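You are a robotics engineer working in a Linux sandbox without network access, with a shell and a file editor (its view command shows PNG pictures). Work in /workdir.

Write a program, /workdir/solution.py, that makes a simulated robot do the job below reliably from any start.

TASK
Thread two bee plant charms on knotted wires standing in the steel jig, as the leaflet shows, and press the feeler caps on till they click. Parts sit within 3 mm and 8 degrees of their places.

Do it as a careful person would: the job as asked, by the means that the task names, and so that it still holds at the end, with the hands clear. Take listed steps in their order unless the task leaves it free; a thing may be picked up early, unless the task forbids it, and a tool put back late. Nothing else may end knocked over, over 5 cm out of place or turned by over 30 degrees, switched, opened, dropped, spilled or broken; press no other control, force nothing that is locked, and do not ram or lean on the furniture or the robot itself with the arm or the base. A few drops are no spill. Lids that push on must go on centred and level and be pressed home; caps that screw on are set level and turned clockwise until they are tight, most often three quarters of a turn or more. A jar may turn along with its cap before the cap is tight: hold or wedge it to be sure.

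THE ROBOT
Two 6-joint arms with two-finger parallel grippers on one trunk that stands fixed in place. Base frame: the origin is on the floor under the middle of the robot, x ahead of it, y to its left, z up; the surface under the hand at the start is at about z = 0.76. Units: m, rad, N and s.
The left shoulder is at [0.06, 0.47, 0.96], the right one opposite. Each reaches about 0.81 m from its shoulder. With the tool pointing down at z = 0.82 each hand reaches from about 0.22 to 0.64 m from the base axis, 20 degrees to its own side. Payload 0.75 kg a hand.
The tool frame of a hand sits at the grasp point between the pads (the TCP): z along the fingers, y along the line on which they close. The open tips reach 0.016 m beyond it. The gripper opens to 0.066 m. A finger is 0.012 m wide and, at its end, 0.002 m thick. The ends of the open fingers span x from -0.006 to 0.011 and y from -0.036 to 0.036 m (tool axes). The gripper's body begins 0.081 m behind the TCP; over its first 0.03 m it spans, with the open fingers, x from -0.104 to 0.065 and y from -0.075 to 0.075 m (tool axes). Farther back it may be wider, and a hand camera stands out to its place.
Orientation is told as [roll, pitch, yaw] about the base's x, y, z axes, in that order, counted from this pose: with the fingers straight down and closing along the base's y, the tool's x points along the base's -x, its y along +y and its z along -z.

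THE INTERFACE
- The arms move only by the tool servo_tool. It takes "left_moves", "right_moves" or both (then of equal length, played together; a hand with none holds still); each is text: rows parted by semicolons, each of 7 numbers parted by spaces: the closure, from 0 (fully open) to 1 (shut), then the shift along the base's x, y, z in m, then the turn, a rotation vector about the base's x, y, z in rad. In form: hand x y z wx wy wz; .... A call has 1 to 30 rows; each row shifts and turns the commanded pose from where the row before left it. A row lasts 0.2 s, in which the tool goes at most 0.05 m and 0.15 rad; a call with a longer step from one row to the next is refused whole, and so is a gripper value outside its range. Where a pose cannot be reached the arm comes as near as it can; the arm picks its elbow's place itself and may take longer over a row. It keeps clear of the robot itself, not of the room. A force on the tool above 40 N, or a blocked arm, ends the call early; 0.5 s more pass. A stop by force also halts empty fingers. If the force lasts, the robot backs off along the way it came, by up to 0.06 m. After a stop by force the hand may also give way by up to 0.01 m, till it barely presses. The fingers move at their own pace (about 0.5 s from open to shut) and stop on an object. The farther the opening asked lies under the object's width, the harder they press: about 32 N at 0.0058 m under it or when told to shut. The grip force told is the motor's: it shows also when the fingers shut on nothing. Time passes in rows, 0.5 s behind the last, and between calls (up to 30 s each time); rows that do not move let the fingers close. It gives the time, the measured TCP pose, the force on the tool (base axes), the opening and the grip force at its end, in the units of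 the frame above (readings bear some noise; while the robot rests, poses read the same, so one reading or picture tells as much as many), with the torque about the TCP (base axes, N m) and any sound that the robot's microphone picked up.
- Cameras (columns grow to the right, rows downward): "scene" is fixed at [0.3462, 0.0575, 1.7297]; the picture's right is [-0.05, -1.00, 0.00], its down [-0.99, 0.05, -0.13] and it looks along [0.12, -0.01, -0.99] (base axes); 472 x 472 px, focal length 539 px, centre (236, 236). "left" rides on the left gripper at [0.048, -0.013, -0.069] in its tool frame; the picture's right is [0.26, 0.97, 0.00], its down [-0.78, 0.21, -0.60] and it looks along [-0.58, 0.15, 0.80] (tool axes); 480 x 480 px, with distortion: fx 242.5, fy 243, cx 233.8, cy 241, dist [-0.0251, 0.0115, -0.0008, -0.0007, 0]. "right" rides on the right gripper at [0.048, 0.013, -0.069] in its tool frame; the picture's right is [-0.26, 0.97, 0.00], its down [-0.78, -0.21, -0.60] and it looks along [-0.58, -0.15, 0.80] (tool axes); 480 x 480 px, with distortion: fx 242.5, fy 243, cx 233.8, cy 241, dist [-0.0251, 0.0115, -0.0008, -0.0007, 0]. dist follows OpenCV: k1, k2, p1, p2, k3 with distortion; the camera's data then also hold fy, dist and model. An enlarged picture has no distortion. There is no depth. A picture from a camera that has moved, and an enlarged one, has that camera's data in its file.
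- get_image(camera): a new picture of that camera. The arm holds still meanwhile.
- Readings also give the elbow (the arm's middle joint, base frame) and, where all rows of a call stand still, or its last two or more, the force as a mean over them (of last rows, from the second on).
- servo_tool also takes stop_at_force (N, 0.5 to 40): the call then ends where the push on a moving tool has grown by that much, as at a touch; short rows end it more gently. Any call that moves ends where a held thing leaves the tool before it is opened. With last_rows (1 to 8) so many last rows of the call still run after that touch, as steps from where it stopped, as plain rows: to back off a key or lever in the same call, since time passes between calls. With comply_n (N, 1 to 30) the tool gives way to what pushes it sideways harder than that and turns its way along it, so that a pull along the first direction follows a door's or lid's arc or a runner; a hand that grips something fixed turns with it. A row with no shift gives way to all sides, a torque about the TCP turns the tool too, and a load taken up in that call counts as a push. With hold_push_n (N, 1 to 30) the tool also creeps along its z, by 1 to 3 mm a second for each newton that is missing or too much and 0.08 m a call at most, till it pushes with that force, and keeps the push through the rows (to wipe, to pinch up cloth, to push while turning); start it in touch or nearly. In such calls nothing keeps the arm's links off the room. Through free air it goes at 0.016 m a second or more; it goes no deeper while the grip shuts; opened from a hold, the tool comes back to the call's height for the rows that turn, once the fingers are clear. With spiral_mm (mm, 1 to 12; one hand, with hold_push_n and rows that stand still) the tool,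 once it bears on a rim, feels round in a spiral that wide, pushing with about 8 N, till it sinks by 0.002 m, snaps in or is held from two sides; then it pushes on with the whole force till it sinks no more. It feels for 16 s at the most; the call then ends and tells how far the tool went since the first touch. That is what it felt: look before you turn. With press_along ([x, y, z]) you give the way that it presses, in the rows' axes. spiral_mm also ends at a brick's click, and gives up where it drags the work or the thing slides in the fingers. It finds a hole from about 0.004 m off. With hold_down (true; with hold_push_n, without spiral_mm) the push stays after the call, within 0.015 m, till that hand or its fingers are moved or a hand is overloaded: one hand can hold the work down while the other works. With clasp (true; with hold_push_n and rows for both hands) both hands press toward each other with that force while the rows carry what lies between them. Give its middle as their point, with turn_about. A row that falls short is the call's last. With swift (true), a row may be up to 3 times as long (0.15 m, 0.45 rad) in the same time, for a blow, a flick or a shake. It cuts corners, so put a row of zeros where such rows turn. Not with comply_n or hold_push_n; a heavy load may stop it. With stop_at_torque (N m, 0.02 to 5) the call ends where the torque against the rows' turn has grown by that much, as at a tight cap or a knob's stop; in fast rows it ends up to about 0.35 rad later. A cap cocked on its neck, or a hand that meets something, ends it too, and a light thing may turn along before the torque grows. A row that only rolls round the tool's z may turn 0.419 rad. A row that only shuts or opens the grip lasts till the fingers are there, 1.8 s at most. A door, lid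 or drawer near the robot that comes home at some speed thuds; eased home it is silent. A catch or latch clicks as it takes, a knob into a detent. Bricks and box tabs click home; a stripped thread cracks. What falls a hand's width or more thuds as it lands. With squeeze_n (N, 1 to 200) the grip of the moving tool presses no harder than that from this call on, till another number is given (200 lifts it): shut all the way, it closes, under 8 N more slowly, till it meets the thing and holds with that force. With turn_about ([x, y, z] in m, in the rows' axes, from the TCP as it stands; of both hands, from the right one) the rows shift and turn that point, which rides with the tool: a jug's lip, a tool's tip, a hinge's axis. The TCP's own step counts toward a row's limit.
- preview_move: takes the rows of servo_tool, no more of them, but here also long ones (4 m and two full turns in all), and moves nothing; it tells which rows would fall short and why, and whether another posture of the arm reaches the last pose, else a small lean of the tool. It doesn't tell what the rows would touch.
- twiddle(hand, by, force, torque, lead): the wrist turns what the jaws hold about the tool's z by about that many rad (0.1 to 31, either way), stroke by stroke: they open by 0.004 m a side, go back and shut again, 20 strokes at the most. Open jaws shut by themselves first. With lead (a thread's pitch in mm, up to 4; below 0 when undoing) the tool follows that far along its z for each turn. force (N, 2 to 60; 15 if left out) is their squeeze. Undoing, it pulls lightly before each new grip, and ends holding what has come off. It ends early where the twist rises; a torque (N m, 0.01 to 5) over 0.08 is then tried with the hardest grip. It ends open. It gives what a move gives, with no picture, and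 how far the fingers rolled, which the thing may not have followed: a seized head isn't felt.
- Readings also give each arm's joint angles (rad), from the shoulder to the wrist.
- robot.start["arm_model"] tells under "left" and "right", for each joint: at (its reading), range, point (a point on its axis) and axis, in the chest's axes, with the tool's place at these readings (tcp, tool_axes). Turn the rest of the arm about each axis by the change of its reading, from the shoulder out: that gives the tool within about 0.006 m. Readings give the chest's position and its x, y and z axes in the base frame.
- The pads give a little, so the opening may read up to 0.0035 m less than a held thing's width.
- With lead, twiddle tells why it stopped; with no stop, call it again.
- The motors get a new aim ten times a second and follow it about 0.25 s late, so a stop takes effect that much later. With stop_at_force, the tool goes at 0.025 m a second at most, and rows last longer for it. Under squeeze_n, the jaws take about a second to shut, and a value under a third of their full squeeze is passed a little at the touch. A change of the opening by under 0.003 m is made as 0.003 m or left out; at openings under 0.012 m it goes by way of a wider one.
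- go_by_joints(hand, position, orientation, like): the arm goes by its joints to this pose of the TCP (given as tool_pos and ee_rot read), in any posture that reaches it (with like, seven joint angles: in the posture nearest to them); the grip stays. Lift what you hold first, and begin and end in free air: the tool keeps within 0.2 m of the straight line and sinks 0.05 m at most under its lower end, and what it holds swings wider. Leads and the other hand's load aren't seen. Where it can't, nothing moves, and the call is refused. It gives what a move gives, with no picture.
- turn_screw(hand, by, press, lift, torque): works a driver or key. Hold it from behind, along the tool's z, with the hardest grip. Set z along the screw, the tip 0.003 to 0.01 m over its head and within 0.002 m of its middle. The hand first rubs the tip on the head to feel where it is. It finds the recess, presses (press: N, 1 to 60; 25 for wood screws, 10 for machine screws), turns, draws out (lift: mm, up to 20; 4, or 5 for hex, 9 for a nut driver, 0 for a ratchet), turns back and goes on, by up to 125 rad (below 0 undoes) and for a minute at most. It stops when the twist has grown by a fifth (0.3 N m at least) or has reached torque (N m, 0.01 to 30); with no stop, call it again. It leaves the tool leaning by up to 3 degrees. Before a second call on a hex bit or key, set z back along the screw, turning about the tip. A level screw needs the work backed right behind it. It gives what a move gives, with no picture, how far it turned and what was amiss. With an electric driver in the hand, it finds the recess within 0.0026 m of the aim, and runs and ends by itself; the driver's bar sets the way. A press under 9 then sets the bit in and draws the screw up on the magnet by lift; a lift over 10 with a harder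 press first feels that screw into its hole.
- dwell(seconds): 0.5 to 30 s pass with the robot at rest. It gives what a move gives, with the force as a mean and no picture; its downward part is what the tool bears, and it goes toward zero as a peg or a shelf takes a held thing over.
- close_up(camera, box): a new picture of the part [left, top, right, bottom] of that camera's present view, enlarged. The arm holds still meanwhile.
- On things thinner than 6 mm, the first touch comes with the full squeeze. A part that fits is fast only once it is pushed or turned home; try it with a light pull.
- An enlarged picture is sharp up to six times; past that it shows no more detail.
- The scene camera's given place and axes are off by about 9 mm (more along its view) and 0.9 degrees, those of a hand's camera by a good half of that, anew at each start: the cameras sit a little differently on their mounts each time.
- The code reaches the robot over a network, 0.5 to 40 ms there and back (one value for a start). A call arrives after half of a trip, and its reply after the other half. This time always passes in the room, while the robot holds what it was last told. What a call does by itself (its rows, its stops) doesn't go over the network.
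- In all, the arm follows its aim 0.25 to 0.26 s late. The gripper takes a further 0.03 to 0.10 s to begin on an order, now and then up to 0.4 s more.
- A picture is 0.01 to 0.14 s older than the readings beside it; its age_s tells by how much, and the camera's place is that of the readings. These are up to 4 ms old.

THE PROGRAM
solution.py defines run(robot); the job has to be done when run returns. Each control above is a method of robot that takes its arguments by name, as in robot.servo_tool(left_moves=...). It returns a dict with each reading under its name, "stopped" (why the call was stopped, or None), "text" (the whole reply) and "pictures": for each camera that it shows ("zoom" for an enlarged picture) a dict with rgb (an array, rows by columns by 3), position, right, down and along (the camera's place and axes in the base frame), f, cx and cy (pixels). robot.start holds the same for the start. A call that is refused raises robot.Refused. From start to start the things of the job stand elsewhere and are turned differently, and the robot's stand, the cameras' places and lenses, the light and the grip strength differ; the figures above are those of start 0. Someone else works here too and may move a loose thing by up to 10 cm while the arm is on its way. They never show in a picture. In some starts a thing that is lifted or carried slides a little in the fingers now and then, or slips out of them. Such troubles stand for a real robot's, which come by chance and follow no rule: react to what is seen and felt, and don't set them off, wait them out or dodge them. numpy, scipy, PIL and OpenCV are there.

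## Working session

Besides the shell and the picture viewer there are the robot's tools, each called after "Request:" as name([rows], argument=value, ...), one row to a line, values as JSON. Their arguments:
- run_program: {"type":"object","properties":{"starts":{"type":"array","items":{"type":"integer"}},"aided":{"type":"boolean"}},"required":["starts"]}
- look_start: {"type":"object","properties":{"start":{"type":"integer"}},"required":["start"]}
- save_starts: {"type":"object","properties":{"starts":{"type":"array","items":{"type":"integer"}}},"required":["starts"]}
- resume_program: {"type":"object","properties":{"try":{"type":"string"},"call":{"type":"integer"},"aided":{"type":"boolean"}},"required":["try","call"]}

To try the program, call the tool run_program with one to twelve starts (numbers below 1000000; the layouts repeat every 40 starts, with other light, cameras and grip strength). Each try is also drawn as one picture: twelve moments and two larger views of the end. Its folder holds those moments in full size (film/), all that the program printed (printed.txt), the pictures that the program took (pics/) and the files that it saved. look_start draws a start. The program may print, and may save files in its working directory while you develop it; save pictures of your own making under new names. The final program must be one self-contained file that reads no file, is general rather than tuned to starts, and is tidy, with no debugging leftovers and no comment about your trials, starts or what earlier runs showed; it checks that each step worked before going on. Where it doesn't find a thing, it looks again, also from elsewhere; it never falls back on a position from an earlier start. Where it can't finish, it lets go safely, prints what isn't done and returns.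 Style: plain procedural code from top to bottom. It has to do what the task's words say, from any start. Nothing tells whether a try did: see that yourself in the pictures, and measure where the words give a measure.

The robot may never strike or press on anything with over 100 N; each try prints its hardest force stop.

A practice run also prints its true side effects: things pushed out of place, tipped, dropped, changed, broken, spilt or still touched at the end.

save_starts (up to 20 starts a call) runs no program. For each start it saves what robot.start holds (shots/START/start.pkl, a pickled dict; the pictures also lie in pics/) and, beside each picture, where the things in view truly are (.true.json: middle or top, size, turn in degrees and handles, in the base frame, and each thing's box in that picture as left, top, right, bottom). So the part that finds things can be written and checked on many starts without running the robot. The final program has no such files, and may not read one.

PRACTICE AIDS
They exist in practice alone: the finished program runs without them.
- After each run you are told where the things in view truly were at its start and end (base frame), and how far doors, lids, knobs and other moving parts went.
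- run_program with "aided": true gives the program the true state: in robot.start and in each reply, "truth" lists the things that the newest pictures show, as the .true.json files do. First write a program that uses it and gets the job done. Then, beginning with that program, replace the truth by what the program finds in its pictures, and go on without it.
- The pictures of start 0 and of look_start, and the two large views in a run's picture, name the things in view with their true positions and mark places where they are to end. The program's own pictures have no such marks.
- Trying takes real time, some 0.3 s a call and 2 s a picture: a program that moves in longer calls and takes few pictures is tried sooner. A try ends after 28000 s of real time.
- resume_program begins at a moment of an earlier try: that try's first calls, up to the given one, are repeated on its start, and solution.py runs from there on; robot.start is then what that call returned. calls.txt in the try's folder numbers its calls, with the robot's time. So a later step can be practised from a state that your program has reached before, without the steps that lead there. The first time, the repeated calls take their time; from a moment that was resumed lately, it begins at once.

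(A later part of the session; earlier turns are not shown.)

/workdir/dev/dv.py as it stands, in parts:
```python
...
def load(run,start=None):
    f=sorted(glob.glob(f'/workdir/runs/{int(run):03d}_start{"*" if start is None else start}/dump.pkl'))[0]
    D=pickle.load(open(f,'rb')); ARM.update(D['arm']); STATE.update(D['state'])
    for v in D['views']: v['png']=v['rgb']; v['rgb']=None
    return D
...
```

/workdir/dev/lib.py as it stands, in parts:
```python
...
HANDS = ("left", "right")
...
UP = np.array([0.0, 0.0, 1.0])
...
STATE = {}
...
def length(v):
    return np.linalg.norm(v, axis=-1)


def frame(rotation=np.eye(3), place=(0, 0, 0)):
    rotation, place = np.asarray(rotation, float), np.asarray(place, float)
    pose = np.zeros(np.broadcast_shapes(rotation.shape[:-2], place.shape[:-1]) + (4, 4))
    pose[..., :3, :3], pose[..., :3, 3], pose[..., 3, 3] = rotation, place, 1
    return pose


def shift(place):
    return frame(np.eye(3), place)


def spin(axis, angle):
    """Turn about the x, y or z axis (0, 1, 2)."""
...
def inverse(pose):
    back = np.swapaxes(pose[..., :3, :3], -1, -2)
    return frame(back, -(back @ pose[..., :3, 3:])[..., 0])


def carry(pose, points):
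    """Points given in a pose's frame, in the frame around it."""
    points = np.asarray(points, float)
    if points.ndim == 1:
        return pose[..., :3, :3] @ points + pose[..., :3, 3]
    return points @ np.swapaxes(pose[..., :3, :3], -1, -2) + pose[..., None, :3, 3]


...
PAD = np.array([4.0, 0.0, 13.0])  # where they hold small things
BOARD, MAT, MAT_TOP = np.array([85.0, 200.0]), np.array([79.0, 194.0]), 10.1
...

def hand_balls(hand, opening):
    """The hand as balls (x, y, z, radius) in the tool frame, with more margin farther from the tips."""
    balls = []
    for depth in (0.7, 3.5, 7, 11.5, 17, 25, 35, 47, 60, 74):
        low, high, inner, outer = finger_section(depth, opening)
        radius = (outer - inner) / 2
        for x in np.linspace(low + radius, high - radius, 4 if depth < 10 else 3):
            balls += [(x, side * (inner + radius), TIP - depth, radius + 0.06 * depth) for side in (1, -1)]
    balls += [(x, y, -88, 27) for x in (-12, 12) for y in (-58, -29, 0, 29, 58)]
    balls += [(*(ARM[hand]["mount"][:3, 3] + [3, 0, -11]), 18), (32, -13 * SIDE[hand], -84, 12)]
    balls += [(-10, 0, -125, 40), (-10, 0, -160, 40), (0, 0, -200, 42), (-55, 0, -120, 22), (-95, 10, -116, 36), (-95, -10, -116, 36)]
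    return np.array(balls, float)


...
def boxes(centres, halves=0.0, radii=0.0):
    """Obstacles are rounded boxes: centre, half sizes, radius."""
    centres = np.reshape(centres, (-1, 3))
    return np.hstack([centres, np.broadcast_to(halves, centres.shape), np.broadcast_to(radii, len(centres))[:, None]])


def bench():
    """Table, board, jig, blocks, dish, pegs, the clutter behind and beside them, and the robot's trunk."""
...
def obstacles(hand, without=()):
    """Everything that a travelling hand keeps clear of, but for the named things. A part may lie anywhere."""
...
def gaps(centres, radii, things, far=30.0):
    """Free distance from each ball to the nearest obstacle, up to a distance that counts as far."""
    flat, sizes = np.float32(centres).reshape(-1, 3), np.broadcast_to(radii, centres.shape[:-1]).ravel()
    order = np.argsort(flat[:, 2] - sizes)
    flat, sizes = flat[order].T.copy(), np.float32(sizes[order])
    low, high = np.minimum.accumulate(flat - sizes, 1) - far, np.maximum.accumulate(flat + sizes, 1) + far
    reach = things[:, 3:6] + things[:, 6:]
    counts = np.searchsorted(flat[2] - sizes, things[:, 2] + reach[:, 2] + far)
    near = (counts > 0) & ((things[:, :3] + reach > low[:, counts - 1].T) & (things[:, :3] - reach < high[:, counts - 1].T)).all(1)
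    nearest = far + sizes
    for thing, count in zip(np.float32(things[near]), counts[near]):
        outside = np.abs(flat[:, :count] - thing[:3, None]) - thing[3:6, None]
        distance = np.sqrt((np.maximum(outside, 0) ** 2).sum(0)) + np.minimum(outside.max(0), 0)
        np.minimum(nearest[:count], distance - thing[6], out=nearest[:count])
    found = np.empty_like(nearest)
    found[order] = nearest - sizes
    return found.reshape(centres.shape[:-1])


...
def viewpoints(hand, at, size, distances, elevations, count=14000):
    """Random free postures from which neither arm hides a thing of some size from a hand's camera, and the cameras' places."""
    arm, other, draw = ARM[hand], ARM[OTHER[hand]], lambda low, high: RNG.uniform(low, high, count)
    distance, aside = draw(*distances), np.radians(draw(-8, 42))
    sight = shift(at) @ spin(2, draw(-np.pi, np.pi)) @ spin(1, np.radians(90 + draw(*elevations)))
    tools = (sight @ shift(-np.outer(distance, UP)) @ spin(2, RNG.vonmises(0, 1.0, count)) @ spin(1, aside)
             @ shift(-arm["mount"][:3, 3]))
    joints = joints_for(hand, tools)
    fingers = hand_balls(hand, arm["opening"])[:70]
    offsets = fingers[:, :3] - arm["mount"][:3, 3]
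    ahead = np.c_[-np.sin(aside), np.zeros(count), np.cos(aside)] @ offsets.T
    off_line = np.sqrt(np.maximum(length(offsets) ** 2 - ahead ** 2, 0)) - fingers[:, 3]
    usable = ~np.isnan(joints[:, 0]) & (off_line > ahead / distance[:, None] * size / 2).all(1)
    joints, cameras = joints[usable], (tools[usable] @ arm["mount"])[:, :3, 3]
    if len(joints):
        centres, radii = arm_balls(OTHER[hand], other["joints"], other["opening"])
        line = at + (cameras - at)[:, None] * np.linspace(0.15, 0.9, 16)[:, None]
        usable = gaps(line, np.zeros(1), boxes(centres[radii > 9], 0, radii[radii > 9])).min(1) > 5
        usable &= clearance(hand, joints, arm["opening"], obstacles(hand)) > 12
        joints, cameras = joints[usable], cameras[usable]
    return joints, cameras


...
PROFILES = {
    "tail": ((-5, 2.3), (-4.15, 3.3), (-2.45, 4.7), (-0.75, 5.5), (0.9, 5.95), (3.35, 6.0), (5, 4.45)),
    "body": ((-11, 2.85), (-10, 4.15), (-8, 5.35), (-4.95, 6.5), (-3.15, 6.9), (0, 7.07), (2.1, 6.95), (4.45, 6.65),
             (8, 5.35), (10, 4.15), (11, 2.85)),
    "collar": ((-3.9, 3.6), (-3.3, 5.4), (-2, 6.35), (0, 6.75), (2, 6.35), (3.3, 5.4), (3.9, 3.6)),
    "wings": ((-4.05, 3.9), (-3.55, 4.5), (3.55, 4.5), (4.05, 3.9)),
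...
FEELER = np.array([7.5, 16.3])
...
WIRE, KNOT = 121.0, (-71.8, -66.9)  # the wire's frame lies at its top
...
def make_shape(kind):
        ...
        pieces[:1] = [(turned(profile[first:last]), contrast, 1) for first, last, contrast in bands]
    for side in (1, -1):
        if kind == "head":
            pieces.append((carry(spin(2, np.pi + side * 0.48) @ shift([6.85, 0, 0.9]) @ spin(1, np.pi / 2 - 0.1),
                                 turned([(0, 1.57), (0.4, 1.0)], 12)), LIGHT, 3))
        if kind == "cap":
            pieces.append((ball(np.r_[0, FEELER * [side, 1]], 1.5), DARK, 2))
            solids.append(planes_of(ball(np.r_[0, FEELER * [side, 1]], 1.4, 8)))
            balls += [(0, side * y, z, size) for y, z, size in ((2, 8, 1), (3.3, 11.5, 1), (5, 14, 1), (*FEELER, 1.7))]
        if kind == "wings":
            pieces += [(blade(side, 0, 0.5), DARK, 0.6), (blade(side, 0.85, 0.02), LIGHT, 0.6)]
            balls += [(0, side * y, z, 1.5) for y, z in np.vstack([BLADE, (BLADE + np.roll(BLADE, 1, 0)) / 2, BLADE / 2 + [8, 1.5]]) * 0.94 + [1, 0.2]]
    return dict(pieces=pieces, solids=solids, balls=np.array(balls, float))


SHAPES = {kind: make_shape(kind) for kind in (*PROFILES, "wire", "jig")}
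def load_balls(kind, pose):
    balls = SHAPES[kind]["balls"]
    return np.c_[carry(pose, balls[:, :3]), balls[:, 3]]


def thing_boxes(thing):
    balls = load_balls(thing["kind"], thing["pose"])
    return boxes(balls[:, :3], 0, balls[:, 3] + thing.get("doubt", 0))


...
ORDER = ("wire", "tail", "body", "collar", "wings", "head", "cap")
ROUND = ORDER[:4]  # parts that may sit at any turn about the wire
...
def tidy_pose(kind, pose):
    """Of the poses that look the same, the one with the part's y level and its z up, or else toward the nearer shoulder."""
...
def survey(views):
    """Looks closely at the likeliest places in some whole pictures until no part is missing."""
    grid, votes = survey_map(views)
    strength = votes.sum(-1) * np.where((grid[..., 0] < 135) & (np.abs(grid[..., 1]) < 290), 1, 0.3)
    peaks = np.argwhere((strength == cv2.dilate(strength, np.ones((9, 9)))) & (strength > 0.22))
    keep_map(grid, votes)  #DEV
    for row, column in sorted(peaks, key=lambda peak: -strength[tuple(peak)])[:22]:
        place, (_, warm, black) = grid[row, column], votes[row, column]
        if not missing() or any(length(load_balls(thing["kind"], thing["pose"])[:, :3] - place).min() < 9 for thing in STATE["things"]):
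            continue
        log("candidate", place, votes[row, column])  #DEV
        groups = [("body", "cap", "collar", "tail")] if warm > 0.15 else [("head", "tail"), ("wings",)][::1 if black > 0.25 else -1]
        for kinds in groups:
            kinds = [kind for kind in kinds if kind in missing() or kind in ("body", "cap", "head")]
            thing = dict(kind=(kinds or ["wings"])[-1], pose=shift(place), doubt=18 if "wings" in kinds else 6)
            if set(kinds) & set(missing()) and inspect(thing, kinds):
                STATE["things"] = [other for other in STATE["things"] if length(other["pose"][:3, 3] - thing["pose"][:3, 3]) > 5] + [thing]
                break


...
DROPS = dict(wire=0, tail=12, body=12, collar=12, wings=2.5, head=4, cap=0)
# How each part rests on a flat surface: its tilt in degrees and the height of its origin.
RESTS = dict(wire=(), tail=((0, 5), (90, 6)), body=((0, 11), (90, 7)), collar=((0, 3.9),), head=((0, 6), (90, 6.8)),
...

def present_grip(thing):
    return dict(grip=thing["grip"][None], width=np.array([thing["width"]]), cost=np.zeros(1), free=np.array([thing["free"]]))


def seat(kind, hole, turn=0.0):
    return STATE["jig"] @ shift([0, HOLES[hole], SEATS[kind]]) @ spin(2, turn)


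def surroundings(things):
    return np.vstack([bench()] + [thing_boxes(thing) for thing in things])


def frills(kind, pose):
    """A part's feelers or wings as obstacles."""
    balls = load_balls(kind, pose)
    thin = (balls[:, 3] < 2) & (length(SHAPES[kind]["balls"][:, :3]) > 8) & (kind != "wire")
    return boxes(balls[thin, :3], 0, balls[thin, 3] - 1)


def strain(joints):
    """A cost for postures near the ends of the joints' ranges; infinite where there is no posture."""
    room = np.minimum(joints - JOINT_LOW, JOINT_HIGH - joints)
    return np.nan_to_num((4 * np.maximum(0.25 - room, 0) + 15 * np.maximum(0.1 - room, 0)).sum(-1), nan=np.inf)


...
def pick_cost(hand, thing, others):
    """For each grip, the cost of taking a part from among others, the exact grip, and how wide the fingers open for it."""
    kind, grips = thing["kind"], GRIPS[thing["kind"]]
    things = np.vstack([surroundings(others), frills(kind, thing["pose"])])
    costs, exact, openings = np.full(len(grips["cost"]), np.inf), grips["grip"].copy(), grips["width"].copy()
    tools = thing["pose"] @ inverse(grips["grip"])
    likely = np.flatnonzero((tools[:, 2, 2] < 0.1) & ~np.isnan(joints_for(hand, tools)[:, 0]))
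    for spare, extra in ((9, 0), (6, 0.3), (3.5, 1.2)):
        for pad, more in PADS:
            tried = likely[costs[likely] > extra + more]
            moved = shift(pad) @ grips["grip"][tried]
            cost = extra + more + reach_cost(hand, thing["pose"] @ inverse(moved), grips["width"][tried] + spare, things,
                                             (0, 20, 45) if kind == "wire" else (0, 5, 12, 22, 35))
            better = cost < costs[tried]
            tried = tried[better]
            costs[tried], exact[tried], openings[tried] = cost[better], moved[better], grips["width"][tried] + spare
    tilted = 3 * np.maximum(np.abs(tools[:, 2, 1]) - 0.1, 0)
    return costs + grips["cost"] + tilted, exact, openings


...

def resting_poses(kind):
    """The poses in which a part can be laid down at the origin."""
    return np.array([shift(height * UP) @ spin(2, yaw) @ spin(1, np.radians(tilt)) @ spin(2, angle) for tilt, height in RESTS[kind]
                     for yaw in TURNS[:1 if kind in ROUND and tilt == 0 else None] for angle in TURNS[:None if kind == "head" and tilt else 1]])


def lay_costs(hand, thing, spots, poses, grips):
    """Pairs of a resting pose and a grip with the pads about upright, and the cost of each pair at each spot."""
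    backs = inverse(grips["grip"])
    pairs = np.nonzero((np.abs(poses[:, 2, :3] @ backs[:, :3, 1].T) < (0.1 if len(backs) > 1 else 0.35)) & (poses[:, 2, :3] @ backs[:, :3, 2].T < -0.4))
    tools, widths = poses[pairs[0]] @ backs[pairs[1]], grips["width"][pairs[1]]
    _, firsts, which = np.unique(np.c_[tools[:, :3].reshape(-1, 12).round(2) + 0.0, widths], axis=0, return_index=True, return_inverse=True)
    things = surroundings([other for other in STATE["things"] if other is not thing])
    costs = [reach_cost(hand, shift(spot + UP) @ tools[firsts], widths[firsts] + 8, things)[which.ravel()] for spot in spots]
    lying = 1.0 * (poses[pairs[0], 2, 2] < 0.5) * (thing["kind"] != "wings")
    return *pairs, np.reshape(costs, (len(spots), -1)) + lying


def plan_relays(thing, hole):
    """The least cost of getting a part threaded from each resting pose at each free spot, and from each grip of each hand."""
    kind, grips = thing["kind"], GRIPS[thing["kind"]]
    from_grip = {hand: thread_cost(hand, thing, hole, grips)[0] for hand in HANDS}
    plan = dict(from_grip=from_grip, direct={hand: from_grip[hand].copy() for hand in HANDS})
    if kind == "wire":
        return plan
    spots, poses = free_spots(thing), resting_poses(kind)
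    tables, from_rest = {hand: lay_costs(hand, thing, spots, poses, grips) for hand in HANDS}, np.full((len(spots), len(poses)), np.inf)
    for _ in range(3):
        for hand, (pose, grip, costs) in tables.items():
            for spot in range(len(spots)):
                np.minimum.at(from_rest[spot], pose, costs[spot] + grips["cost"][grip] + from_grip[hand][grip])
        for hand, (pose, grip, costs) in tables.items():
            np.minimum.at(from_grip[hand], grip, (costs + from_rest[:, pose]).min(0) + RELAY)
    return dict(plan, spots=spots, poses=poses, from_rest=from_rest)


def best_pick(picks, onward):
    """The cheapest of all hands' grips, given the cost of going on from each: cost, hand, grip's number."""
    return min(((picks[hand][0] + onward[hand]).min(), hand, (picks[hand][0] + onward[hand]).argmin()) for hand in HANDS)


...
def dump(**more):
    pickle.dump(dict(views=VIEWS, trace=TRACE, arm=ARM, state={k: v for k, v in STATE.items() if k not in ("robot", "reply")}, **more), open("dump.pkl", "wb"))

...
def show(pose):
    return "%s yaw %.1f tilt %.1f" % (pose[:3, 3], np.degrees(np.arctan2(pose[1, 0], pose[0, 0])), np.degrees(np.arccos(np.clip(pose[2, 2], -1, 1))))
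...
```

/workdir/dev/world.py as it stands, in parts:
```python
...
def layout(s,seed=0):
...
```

View /workdir/dev/m.png

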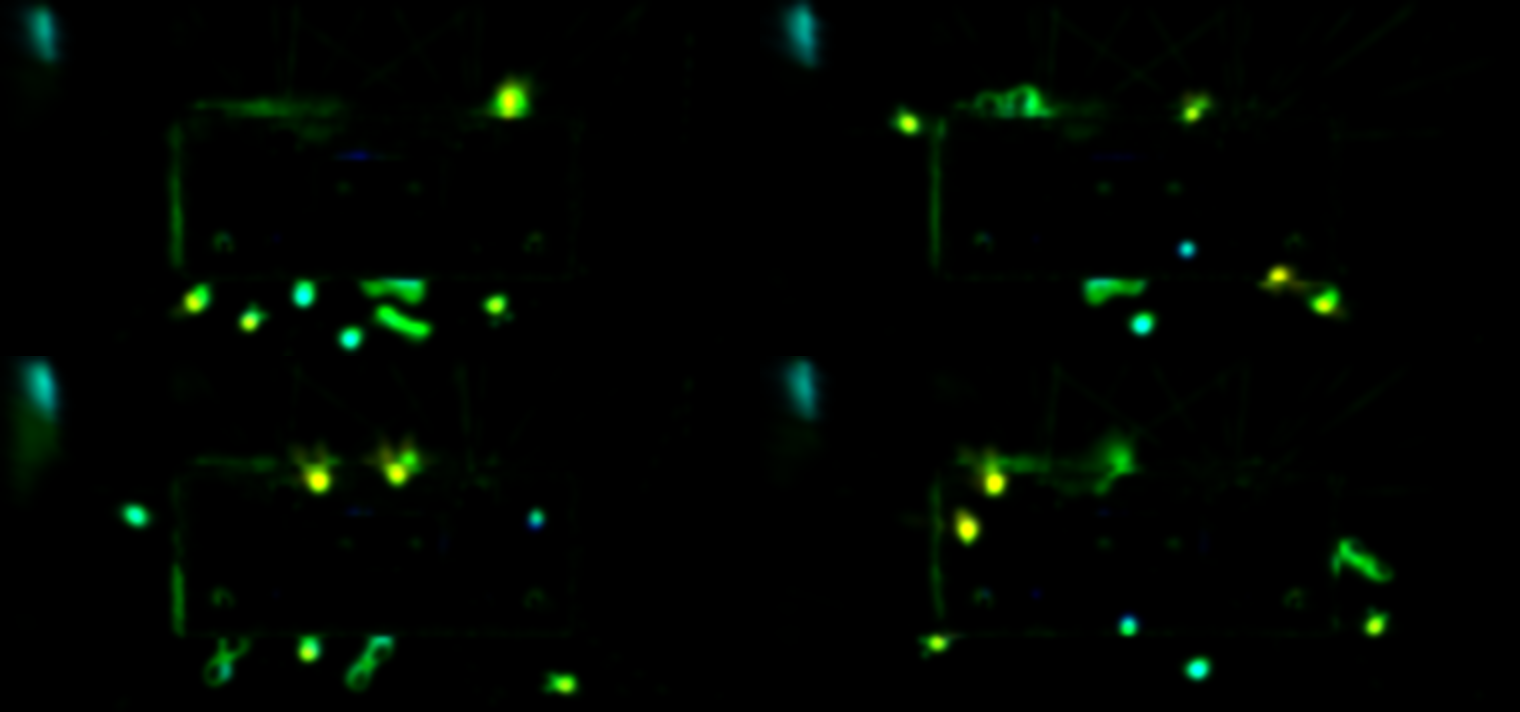

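```bash
cd /workdir; python - <<'E'
p='src/35_survey.py'; s=open(p).read()
s=s.replace('''            thing = dict(kind=(kinds or ["wings"])[-1], pose=shift(place), doubt=18 if "wings" in kinds else 6)
''','''            thing = dict(kind=(kinds or ["wings"])[-1], pose=shift(place), doubt=6)
            for _ in range(3 if "wings" in kinds else 0):
                weight = (length(grid - thing["pose"][:3, 3]) < 28) * np.clip(votes[..., 0] - 0.1 - votes[..., 1], 1e-6, 0.3)
                thing.update(pose=shift(np.tensordot(weight, grid) / weight.sum()), doubt=16)
''')
open(p,'w').write(s)

p='src/25_shapes.py'; s=open(p).read()
s=s.replace('''((2, 8, 1), (3.3, 11.5, 1), (5, 14, 1), (*FEELER, 1.7))''','''((1.6, 6.5, 1), (2.3, 9, 1), (3.3, 11.5, 1), (5, 14, 1), (*FEELER, 1.7))''')
open(p,'w').write(s)

p='src/40_grips.py'; s=open(p).read()
old=s[s.index('# How each part rests'):s.index('def present_grip(')]
new='''# How each part rests on a flat surface: its tilt and its turn about its own axis in degrees, and the height of its origin.
RESTS = dict(tail=((0, 0, 5), (90, 0, 6)), body=((0, 0, 11), (90, 0, 7)), collar=((0, 0, 3.9),),
             head=((0, 0, 6), *((90, turn, 6.8) for turn in range(0, 360, 12))), cap=((0, 0, 5.3), (105, 0, 6.3), (-105, 0, 6.3)),
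             wings=((0, 0, 5.8), (116, 0, 5.9), (-116, 0, 5.9), *((tilt, turn, 4.7) for tilt in (90, -90) for turn in (8, -8))))
# Places of a part between the pads, from their middle, each with its cost.
PADS = (((0, 0, -0.8), 0), ((0, 0, 0.5), 0.3), ((2, 0, 0.3), 0.5), ((-2, 0, 0.3), 0.5), ((0, 0, 1.5), 1.2))
TURNS = np.radians(np.arange(0, 360, 12))
RELAY = 3.0  # the cost of laying a part down and taking it anew


def pinches(kind):
    """The ways to pinch a part: the fingers' line as a frame's y, the two points of touch, a cost, whether the hole stays free."""
    if kind == "wings":
        ways = [(spin(2, np.pi / 2 + slant), [[-4.5, 0, 0], [4.5, 0, 0]] @ spin(2, -slant)[:3, :3], 2 * abs(slant), True) for slant in (0, 0.3, -0.3)]
        ways += [(spin(0, slant), [[0, 27.55, 4.55], [0, -27.55, 4.55]], 1 + 8 * abs(slant), True) for slant in (0, 0.07, -0.07)]
        for y, top, bottom, cost in ((0, 4.05, -4.05, 0.3), (18.3, 11.8, -5.8, 0.8), (-18.3, 11.8, -5.8, 0.8)):
            ways += [(spin(1, slant) @ spin(0, np.pi / 2), [[0, y, top], [0, y, bottom]], cost + 3 * abs(slant), y != 0 and abs(slant) < 0.3)
                     for slant in (0, 0.2, -0.2, 0.4, -0.4)]
        return ways + [(line @ spin(2, np.pi), ends[::-1], *rest) for line, ends, *rest in ways]
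    profile = np.array(PROFILES.get(kind, [(z, 2.7) for z in KNOT]))
    rim, ways = np.array([(0, side * radius, z) for z, radius in profile for side in (1, -1)]), []
    for slant in dict(wire=[0], body=[0, 18, -18, 90, -90], cap=[0, 30, -30, 55, -55], head=[0, 30, -30, 60, -60, 90, -90]).get(kind, [0, 90, -90]):
        line = spin(0, np.radians(slant))
        ends = [rim[reach > reach.max() - 0.15].mean(0) for reach in (rim @ line[:3, 1], -rim @ line[:3, 1])]
        ways += [(turn @ line, carry(turn, ends), 0.6 * (slant != 0), slant == 0) for turn in spin(2, TURNS[:1 if abs(slant) == 90 else None])]
    return ways


def frills(kind, pose):
    """A part's feelers or wings as obstacles."""
    balls = load_balls(kind, pose)
    thin = (balls[:, 3] < 2) & (kind in ("wings", "cap"))
    return boxes(balls[thin, :3], 0, balls[thin, 3] - 1)


def make_grips(kind):
    """All the ways to hold a part: its pose in the tool frame, its width, a cost, and whether the hole stays free."""
    rows, pitches = [], spin(1, np.radians(np.arange(0, 360, 7.5)))
    for line, ends, cost, free in pinches(kind):
        grips = pitches @ inverse(frame(line[:3, :3], np.mean(ends, 0)))
        touch = np.abs(carry(grips, ends[0]))
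        grips = shift(PAD - touch[:, 2:] * UP) @ grips
        fingers = np.array(finger_balls(2 * touch[0, 1] + 2))
        room = gaps(carry(inverse(grips), fingers[:, :3]), fingers[:, 3], frills(kind, np.eye(4))).min(1)
        rows += [(grip, round(2 * touch[0, 1]), cost, free) for grip in grips[(room > 0) & (touch[:, 0] < 3.2)]]
    return {name: np.array(column) for name, column in zip(("grip", "width", "cost", "free"), zip(*rows))}


GRIPS = {kind: make_grips(kind) for kind in ORDER}


'''
s=s.replace(old,new)
old=s[s.index('def frills(kind, pose):',s.index('def surroundings')):s.index('def strain(')]
s=s.replace('def surroundings(things):\n    return np.vstack([bench()] + [thing_boxes(thing) for thing in things])\n\n\n'+old,'def surroundings(things):\n    return np.vstack([bench()] + [thing_boxes(thing) for thing in things])\n\n\n')
s=s.replace('''    things = np.vstack([surroundings(others), frills(kind, thing["pose"])])
''','''    bead = load_balls(kind, thing["pose"])[SHAPES[kind]["balls"][:, 3] > 2]
    things = np.vstack([surroundings(others), frills(kind, thing["pose"]), boxes(bead[:, :3], 0, bead[:, 3] - 0.8)])
''')
s=s.replace('''np.flatnonzero((tools[:, 2, 2] < 0.1) & ~np''','''np.flatnonzero((tools[:, 2, 2] < 0.1) & (np.abs(tools[:, 2, 1]) < 0.5) & ~np''')
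s=s.replace('((9, 0), (6, 0.3), (3.5, 1.2))','((9, 0), (6, 0.3), (3.5, 1.0), (2, 2.0))')
old=s[s.index('def resting_poses('):s.index('def lay_costs(')]
new='''def resting_poses(kind):
    """The poses in which a part can be laid down at the origin."""
    return np.array([shift(height * UP) @ spin(2, yaw) @ spin(1, np.radians(tilt)) @ spin(2, np.radians(turn))
                     for tilt, turn, height in RESTS[kind] for yaw in TURNS[:1 if kind in ROUND and tilt == 0 else None]])


'''
s=s.replace(old,new)
open(p,'w').write(s)

p='src/15_room.py'; s=open(p).read()
s=s.replace('''def hand_balls(hand, opening):
    """The hand as balls (x, y, z, radius) in the tool frame, with more margin farther from the tips."""
    balls = []''','''def finger_balls(opening):
    """The fingers as balls (x, y, z, radius) in the tool frame, with more margin farther from the tips."""
    balls = []''')
s=s.replace('''radius + 0.06 * depth) for side in (1, -1)]
    balls += [(x, y, -88''','''radius + 0.06 * depth) for side in (1, -1)]
    return balls


def hand_balls(hand, opening):
    balls = finger_balls(opening) + [(x, y, -88''')
s=s.replace('''    """Free distance from each ball to the nearest obstacle, up to a distance that counts as far."""
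''','''    """Free distance from each ball to the nearest obstacle, up to a distance that counts as far."""
''')
open(p,'w').write(s)
p='src/20_camera.py'; s=open(p).read()
s=s.replace('fingers = hand_balls(hand, arm["opening"])[:70]','fingers = np.array(finger_balls(arm["opening"]))')
open(p,'w').write(s)
E
cat src/[0-9]*.py src/dev_hooks.py > dev/lib.py; cd dev; export OMP_NUM_THREADS=1
cat >> world.py <<'E'
def real_layout(s,seed=0):
    th=layout(s,seed); real=[]
    fs=glob.glob(f'/workdir/runs/025_start{s}/dump.pkl')
    if fs: real=[(t['kind'],t['pose']) for t in pickle.load(open(fs[0],'rb'))['state']['things']]
    for k in ('cap','wings','head','body'): real+=[(k,f['pose']) for st,v,f in pickle.load(open(f'/workdir/dev/fits_{k}.pkl','rb')) if st==s]
    for t in th[6:]:
        for k,P in real:
            if k==t['kind'] and length(P[:3,3]-t['pose'][:3,3])<15 and abs(abs(P[2,2])-abs(t['pose'][2,2]))<0.4:
                P=P.copy(); low=carry(P,np.vstack([p[0] for p in SHAPES[k]['pieces']]))
                P[2,3]-=np.clip((low[:,2]-10.1*(np.abs(low[:,:2])<BOARD-2).all(1)).min(),-1.5,1.5)
                t.update(pose=tidy_pose(k,P),real=True)
    return th
E
cat > p2.py <<'E'
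from world import *
import sys,time
print({k:len(g['cost']) for k,g in GRIPS.items()})
for s in eval(sys.argv[1]):
    th=real_layout(s); wires=th[:2]
    for thing in th[6:]:
        t0=time.time(); hole=int(thing['pose'][1,3]<0); kind=thing['kind']
        rest=[t for t in th[2:] if t is not thing]
        stack=[dict(kind=k,pose=seat(k,h),hole=h) for h in (0,1) for k in ORDER[:ORDER.index(kind)]]
        later=[t for t in rest if ORDER.index(t['kind'])>=ORDER.index(kind)]
        STATE['things']=later+stack+[thing]
        plan=plan_relays(thing,hole); t1=time.time()
        def best(others):
            picks={h:pick_cost(h,thing,others) for h in HANDS}
            c,h,i=best_pick(picks,plan['from_grip']); return c,h,GRIPS[kind]['width'][i],min(picks[h][0].min() for h in HANDS)
        a=best(later+stack); out='%.1f %s w%d pick %.1f'%a; t2=time.time()
        if a[3]>2.5:
            W=lambda h:dict(kind='wire',pose=seat('wire',h))
            out+=' | '+' '.join('%s %.1f'%(n,best(rest+w)[3]) for n,w in (('blocks',wires),('none',[]),('L-R1',[wires[0],W(1)]),('L-R0',[wires[0],W(0)]),('L0-R',[wires[1],W(0)]),('L1-R',[wires[1],W(1)])))
        if a[0]>3 or '-v' in sys.argv: print(s,kind,'R' if thing.get('real') else 's',show(thing['pose']),out,'t %.0f %.0f'%(t1-t0,t2-t1),flush=True)
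E
(python p2.py "range(0,10)" > /tmp/pa.txt 2>&1 &  python p2.py "range(10,20)" > /tmp/pb.txt 2>&1; wait); cat /tmp/pa.txt /tmp/pb.txt
```

```text
{'wire': 1440, 'tail': 1536, 'body': 3816, 'collar': 1536, 'wings': 1600, 'head': 7296, 'cap': 4544}
0 wings R [93.   48.79  7.22] yaw -178.5 tilt 107.8 inf left w9 pick inf | blocks inf none inf L-R1 inf L-R0 inf L0-R inf L1-R inf t 4 0
0 head R [-127.52   41.84    6.04] yaw 110.6 tilt 179.7 6.4 right w13 pick 0.3 t 4 2
1 head R [-144.76   14.88    6.08] yaw -171.2 tilt 1.0 3.6 right w13 pick 0.3 t 4 3
1 head R [-20.23 168.27  16.16] yaw 154.6 tilt 0.6 3.6 left w13 pick 0.3 t 4 1
1 cap R [ 94.35 129.5    5.64] yaw 4.7 tilt 87.1 inf left w11 pick inf | blocks inf none inf L-R1 inf L-R0 inf L0-R inf L1-R inf t 3 0
2 wings s [-94.24 -14.49   5.08] yaw 10.0 tilt 111.0 9.7 right w8 pick 4.5 | blocks 4.5 none 4.5 L-R1 4.5 L-R0 4.5 L0-R 4.5 L1-R 4.5 t 3 1
2 head R [-102.66   76.      6.06] yaw -125.3 tilt 0.7 3.2 right w13 pick 0.3 t 4 2
2 cap R [-128.15  129.49    6.12] yaw 139.9 tilt 104.4 3.7 left w11 pick 0.3 t 4 2
3 head R [-139.51   46.97    6.84] yaw 100.4 tilt 99.8 4.6 right w13 pick 0.3 t 4 3
3 cap R [-9.69 97.81 16.39] yaw -151.0 tilt 106.0 7.0 left w13 pick 1.1 t 4 1
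4 wings R [-94.94  -3.81   4.56] yaw -98.8 tilt 91.0 3.7 left w18 pick 1.7 t 3 1
4 head R [104.34  31.34   6.07] yaw -12.1 tilt 179.2 inf left w13 pick inf | blocks 2.7 none 1.1 L-R1 2.7 L-R0 2.7 L0-R 2.1 L1-R 1.1 t 4 1
5 wings s [68. 28. 16.] yaw -160.0 tilt 0.0 inf left w9 pick inf | blocks 2.4 none 2.4 L-R1 inf L-R0 inf L0-R inf L1-R inf t 3 0
5 cap R [ 36.22 207.03   6.14] yaw 136.3 tilt 105.2 8.5 left w13 pick 2.5 | blocks 2.5 none 2.5 L-R1 2.5 L-R0 2.5 L0-R 2.5 L1-R 2.5 t 4 0
6 wings R [ 93.06 133.41   4.74] yaw -88.9 tilt 90.3 inf left w9 pick inf | blocks inf none inf L-R1 inf L-R0 inf L0-R inf L1-R inf t 3 0
6 head R [-54.11 -47.51  16.15] yaw 155.2 tilt 0.5 3.6 right w13 pick 0.3 t 4 2
6 wings R [-91.79  25.83   6.52] yaw 177.9 tilt 109.8 inf left w9 pick inf | blocks inf none inf L-R1 inf L-R0 inf L0-R inf L1-R inf t 3 1
6 cap R [ 71.15 229.84   6.13] yaw 54.0 tilt 104.8 3.8 left w11 pick 0.9 t 4 0
6 cap R [ 80.61 -52.07  16.24] yaw 127.8 tilt 105.2 inf left w11 pick 3.2 | blocks 2.1 none 1.3 L-R1 1.3 L-R0 1.3 L0-R 2.4 L1-R inf t 4 1
7 wings R [  94.52 -159.7     6.41] yaw 177.7 tilt 100.2 inf left w9 pick inf | blocks inf none inf L-R1 inf L-R0 inf L0-R inf L1-R inf t 3 0
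7 cap R [-92.79 -79.75   5.95] yaw 24.5 tilt 81.7 8.5 right w13 pick 1.9 t 4 1
8 body s [98.  64.   7.3] yaw 175.2 tilt 95.0 inf left w14 pick inf | blocks inf none inf L-R1 inf L-R0 inf L0-R inf L1-R inf t 1 0
9 head R [ 68.81 -14.86  16.17] yaw 117.8 tilt 0.8 inf left w13 pick inf | blocks 2.1 none 2.1 L-R1 3.8 L-R0 3.6 L0-R 3.6 L1-R 3.8 t 4 1
9 cap R [  93.98 -147.78    5.96] yaw 17.6 tilt 81.1 inf left w11 pick inf | blocks inf none inf L-R1 inf L-R0 inf L0-R inf L1-R inf t 4 0
{'wire': 1440, 'tail': 1536, 'body': 3816, 'collar': 1536, 'wings': 1600, 'head': 7296, 'cap': 4544}
10 wings s [-107.37  156.52    4.6 ] yaw -33.0 tilt 90.0 6.2 left w8 pick 1.0 t 4 1
10 wings s [-116.66    7.88    5.32] yaw 68.6 tilt 116.0 13.6 right w7 pick 3.4 | blocks 3.4 none 3.4 L-R1 3.4 L-R0 3.4 L0-R 3.4 L1-R 3.4 t 4 1
10 cap R [-102.62   71.27    5.63] yaw 104.6 tilt 87.0 8.5 left w13 pick 0.5 t 4 2
11 wings s [ 75.97 -23.1   15.  ] yaw 161.0 tilt 2.0 inf left w9 pick inf | blocks 1.7 none 1.7 L-R1 inf L-R0 inf L0-R inf L1-R inf t 4 0
11 cap R [-92.07 -59.34   6.1 ] yaw 17.6 tilt 78.4 11.5 right w13 pick 2.0 t 3 1
12 wings s [77.74 25.44 15.15] yaw 53.0 tilt 18.0 inf left w9 pick inf | blocks inf none inf L-R1 inf L-R0 inf L0-R inf L1-R inf t 3 0
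12 wings s [  -6.93 -231.73    5.32] yaw -56.6 tilt 116.0 10.1 right w8 pick 3.4 | blocks 3.4 none 3.4 L-R1 3.4 L-R0 3.4 L0-R 3.4 L1-R 3.4 t 3 0
12 cap R [-91.86 201.32   6.13] yaw 102.2 tilt 104.8 6.8 left w13 pick 1.0 t 4 1
13 body R [  63.05 -212.84    7.14] yaw 130.8 tilt 94.8 3.2 right w14 pick 1.5 t 1 0
13 head R [70.17  2.8  16.15] yaw -154.9 tilt 0.4 inf left w13 pick inf | blocks 1.3 none 1.2 L-R1 inf L-R0 2.8 L0-R 2.8 L1-R inf t 4 1
14 cap R [  98.68 -135.85    5.74] yaw 138.8 tilt 85.5 4.6 right w11 pick 1.5 t 4 0
15 head R [-102.63   69.43    6.07] yaw -174.7 tilt 1.0 3.7 left w13 pick 0.3 t 4 2
15 cap R [-61.19 209.58   5.87] yaw -52.9 tilt 83.2 10.2 left w13 pick 1.5 t 4 1
15 cap R [ 74.74 -23.59  16.4 ] yaw -163.6 tilt 111.8 inf left w11 pick inf | blocks 2.7 none 0.9 L-R1 3.7 L-R0 0.9 L0-R 2.7 L1-R inf t 4 1
16 wings s [ 93.25 -38.63   6.03] yaw -7.9 tilt 110.0 inf left w9 pick inf | blocks inf none inf L-R1 inf L-R0 inf L0-R inf L1-R inf t 3 0
17 wings s [-46.15 212.28   7.62] yaw 83.2 tilt 102.0 3.3 left w18 pick 1.4 t 4 0
17 cap s [-92.05  18.32   6.8 ] yaw 61.0 tilt 105.0 7.7 left w13 pick 1.8 t 4 1
18 cap R [ 95.92 129.64   5.89] yaw -38.3 tilt 82.8 inf left w11 pick inf | blocks inf none inf L-R1 inf L-R0 inf L0-R inf L1-R inf t 4 0
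19 wings R [-91.82  -0.22   7.28] yaw -0.1 tilt 106.6 5.0 left w18 pick 3.4 | blocks 3.4 none 3.4 L-R1 3.4 L-R0 3.4 L0-R 3.4 L1-R 3.4 t 4 1
19 cap R [  66.7  -134.09   16.25] yaw -22.3 tilt 105.4 6.4 right w11 pick 1.8 t 4 0
```

```bash
cd /workdir; for s in 3 9; do sed -n '/===== cap/,$p' runs/024_start$s/log.txt | grep -v "glide" | grep -E "in \[|press|TEXT|entered|left |refit cap" | cut -c1-230 | tail -22; echo; done
```

```text
 778.6 v109   refit cap [  7.49  33.06 156.56] yaw 0.1 tilt 0.7 [-0.11 -0.57  0.39 -0.1   0.    0.03] 0.85 67
 784.4 v111   refit cap [ 13.63  33.79 143.86] yaw -2.3 tilt 1.3 [ 0.66  0.14 -2.55  0.05 -0.02  0.04] 0.84 82
 790.0 v113   refit cap [ 13.02  32.42 135.79] yaw -2.7 tilt 1.3 [ 0.06  0.2  -0.25 -0.17  0.03 -0.15] 0.82 63
 790.0 v113   in [-1.49  0.09 -4.52] [-1.0, 2.6, 1.7]
 790.0 v113   entered True
 792.5 v113    press [ 0.11  0.14 -0.28] [-0.9, 1.4, 3.1] [0.01, -0.02, -0.02] [ 13.13  32.55 135.51] yaw -2.6 tilt 1.2
 793.7 v114    press [ 0.22  0.33 -0.61] [-1.6, 0.5, 7.9] [-0.05, -0.05, 0.03] [ 13.24  32.75 135.18] yaw -2.6 tilt 1.0
 794.9 v115    press [ 0.15  0.27 -0.79] [-0.6, 0.8, 9.3] [-0.12, -0.18, 0.01] [ 13.17  32.69 135.  ] yaw -2.6 tilt 1.1
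 796.0 v116 TEXT ['heard: snap']
 796.0 v116    press [-1.36 -0.73 -2.59] [-1.5, 0.6, 13.1] [-0.05, -0.06, -0.03] [ 11.66  31.69 133.21] yaw -2.7 tilt 1.1
 797.2 v117    press [-1.85 -1.52 -4.  ] [0.1, -0.4, 14.4] [-0.1, -0.29, 0.05] [ 11.16  30.9  131.79] yaw -3.0 tilt 1.2
 798.4 v118    press [-1.94 -1.33 -5.92] [0.3, 0.3, 17.5] [-0.12, -0.23, 0.02] [ 11.07  31.09 129.88] yaw -3.0 tilt 1.5
 799.5 v119    press [-1.81 -1.41 -6.54] [-0.1, -0.2, 18.6] [-0.2, -0.26, 0.1] [ 11.2   31.01 129.26] yaw -3.1 tilt 1.6
 800.7 v120    press [-0.89 -1.25 -7.69] [0.2, -2.2, 21.4] [-0.23, -0.32, 0.06] [ 12.13  31.17 128.1 ] yaw -3.3 tilt 1.8
 801.9 v121    press [-0.42 -0.64 -8.26] [-0.3, -0.6, 24.6] [-0.17, -0.35, 0.0] [ 12.59  31.78 127.54] yaw -3.4 tilt 1.8
 803.1 v122    press [-0.37 -0.84 -8.96] [0.5, -3.1, 26.9] [-0.28, -0.37, 0.08] [ 12.65  31.58 126.83] yaw -3.6 tilt 2.0
 804.2 v123    press [-0.62 -0.71 -9.46] [1.1, -1.6, 29.4] [-0.15, -0.34, -0.02] [ 12.4   31.7  126.34] yaw -3.6 tilt 2.1
 805.4 v124    press [ -0.61  -0.11 -10.72] [0.4, -3.4, 31.2] [-0.31, -0.41, 0.08] [ 12.41  32.31 125.08] yaw -3.6 tilt 2.2
left joints allow a turn about the tool's z of: [5.76, -0.349]
 807.2 v127   refit cap [ 10.81  30.88 130.06] yaw -6.1 tilt 2.8 [ 1.32 -0.92 -2.2  -0.52  0.08  2.47] 0.83 59
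 818.8 v130   refit cap [  7.34  36.88 134.55] yaw 8.0 tilt 2.6 [-0.58 -2.48  7.97 -2.66  1.88  0.95] 0.22 -16
 818.8 v130   left [  7.34  36.88 134.55] yaw 8.0 tilt 2.6 0.22

1006.2 v157    press [-0.07  0.41 -1.62] [-2.6, -4.8, 5.3] [0.02, 0.01, 0.04] [ 16.65  34.72 134.84] yaw -0.3 tilt 0.3
1007.4 v158    press [-0.11  0.19 -2.07] [0.7, 2.3, 6.0] [-0.01, -0.04, -0.03] [ 16.61  34.49 134.4 ] yaw -0.3 tilt 0.3
1008.5 v159 TEXT ['heard: snap']
1008.5 v159    press [-0.5   0.26 -2.92] [1.0, 1.7, 8.7] [0.01, -0.14, -0.02] [ 16.21  34.57 133.54] yaw -0.2 tilt 0.2
1009.7 v160    press [-0.57  0.55 -3.09] [-0.6, -1.1, 13.4] [0.0, -0.17, 0.04] [ 16.15  34.86 133.37] yaw -0.1 tilt 0.6
1010.9 v161    press [-0.56  0.6  -3.26] [-1.6, -3.1, 16.9] [0.03, -0.14, 0.05] [ 16.15  34.91 133.21] yaw -0.1 tilt 0.5
1012.0 v162    press [-0.69 -0.04 -5.42] [1.5, 3.3, 16.4] [-0.02, -0.33, 0.0] [ 16.02  34.27 131.04] yaw -0.1 tilt 0.4
1013.2 v163    press [ -0.49  -2.93 -22.06] [0.9, 2.3, 15.3] [0.09, -0.23, -0.05] [ 16.22  31.38 114.4 ] yaw -0.4 tilt 1.7
1014.4 v164    press [ -0.32  -2.47 -22.32] [-1.7, -4.1, 19.3] [-0.02, -0.26, 0.05] [ 16.4   31.84 114.14] yaw -0.4 tilt 1.7
1015.5 v165    press [ -0.59  -1.91 -29.09] [1.5, 1.7, 17.7] [0.03, -0.26, -0.08] [ 16.12  32.4  107.37] yaw -0.3 tilt 2.3
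1016.5 v166 TEXT ['right hand out of reach, approached as far as the arm can: row 2 (row 2: joint 2 at its end (1 is at the shoulder); short by 0']
1016.5 v166    press [ -0.67  -2.63 -31.5 ] [1.5, 2.1, 17.2] [0.06, -0.31, -0.05] [ 16.05  31.68 104.96] yaw -0.5 tilt 2.7
1017.6 v167    press [ -3.2   -3.78 -41.31] [2.8, 5.0, 17.1] [0.16, -0.26, -0.07] [13.52 30.52 95.16] yaw -0.1 tilt 3.7
1018.4 v168 TEXT ['right hand out of reach, approached as far as the arm can: row 1 (row 1: joint 2 at its end (1 is at the shoulder); short by 0']
1018.4 v168    press [ -3.45  -3.68 -41.6 ] [1.6, 4.5, 16.4] [0.13, -0.21, -0.05] [13.27 30.63 94.87] yaw -0.1 tilt 3.7
1019.4 v169 TEXT ['right hand out of reach, approached as far as the arm can: row 2 (row 2: joint 2 at its end (1 is at the shoulder); short by 0']
1019.4 v169    press [ -3.89  -3.14 -42.44] [0.4, 1.8, 17.6] [0.05, -0.33, -0.04] [12.83 31.17 94.02] yaw 0.1 tilt 4.0
1020.3 v170 TEXT ['right hand out of reach, approached as far as the arm can: row 2 (row 2: joint 2 at its end (1 is at the shoulder); short by 0']
1020.3 v170    press [ -4.65  -3.48 -47.21] [2.9, 3.6, 17.1] [0.12, -0.29, -0.05] [12.06 30.83 89.26] yaw 0.3 tilt 4.6
1022.7 v173   refit cap [ 4.16 25.81 88.56] yaw 1.3 tilt 4.4 [-0.24 -0.39 -0.06 -1.99  0.92 -1.06] 0.15 -4
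1029.6 v176   refit cap [ 12.14  37.78 130.84] yaw -14.7 tilt 19.1 [ 11.81  14.97 -15.92   2.14   2.78  -2.76] 0.36 7
1029.6 v176   left [ 12.14  37.78 130.84] yaw -14.7 tilt 19.1 0.36
```

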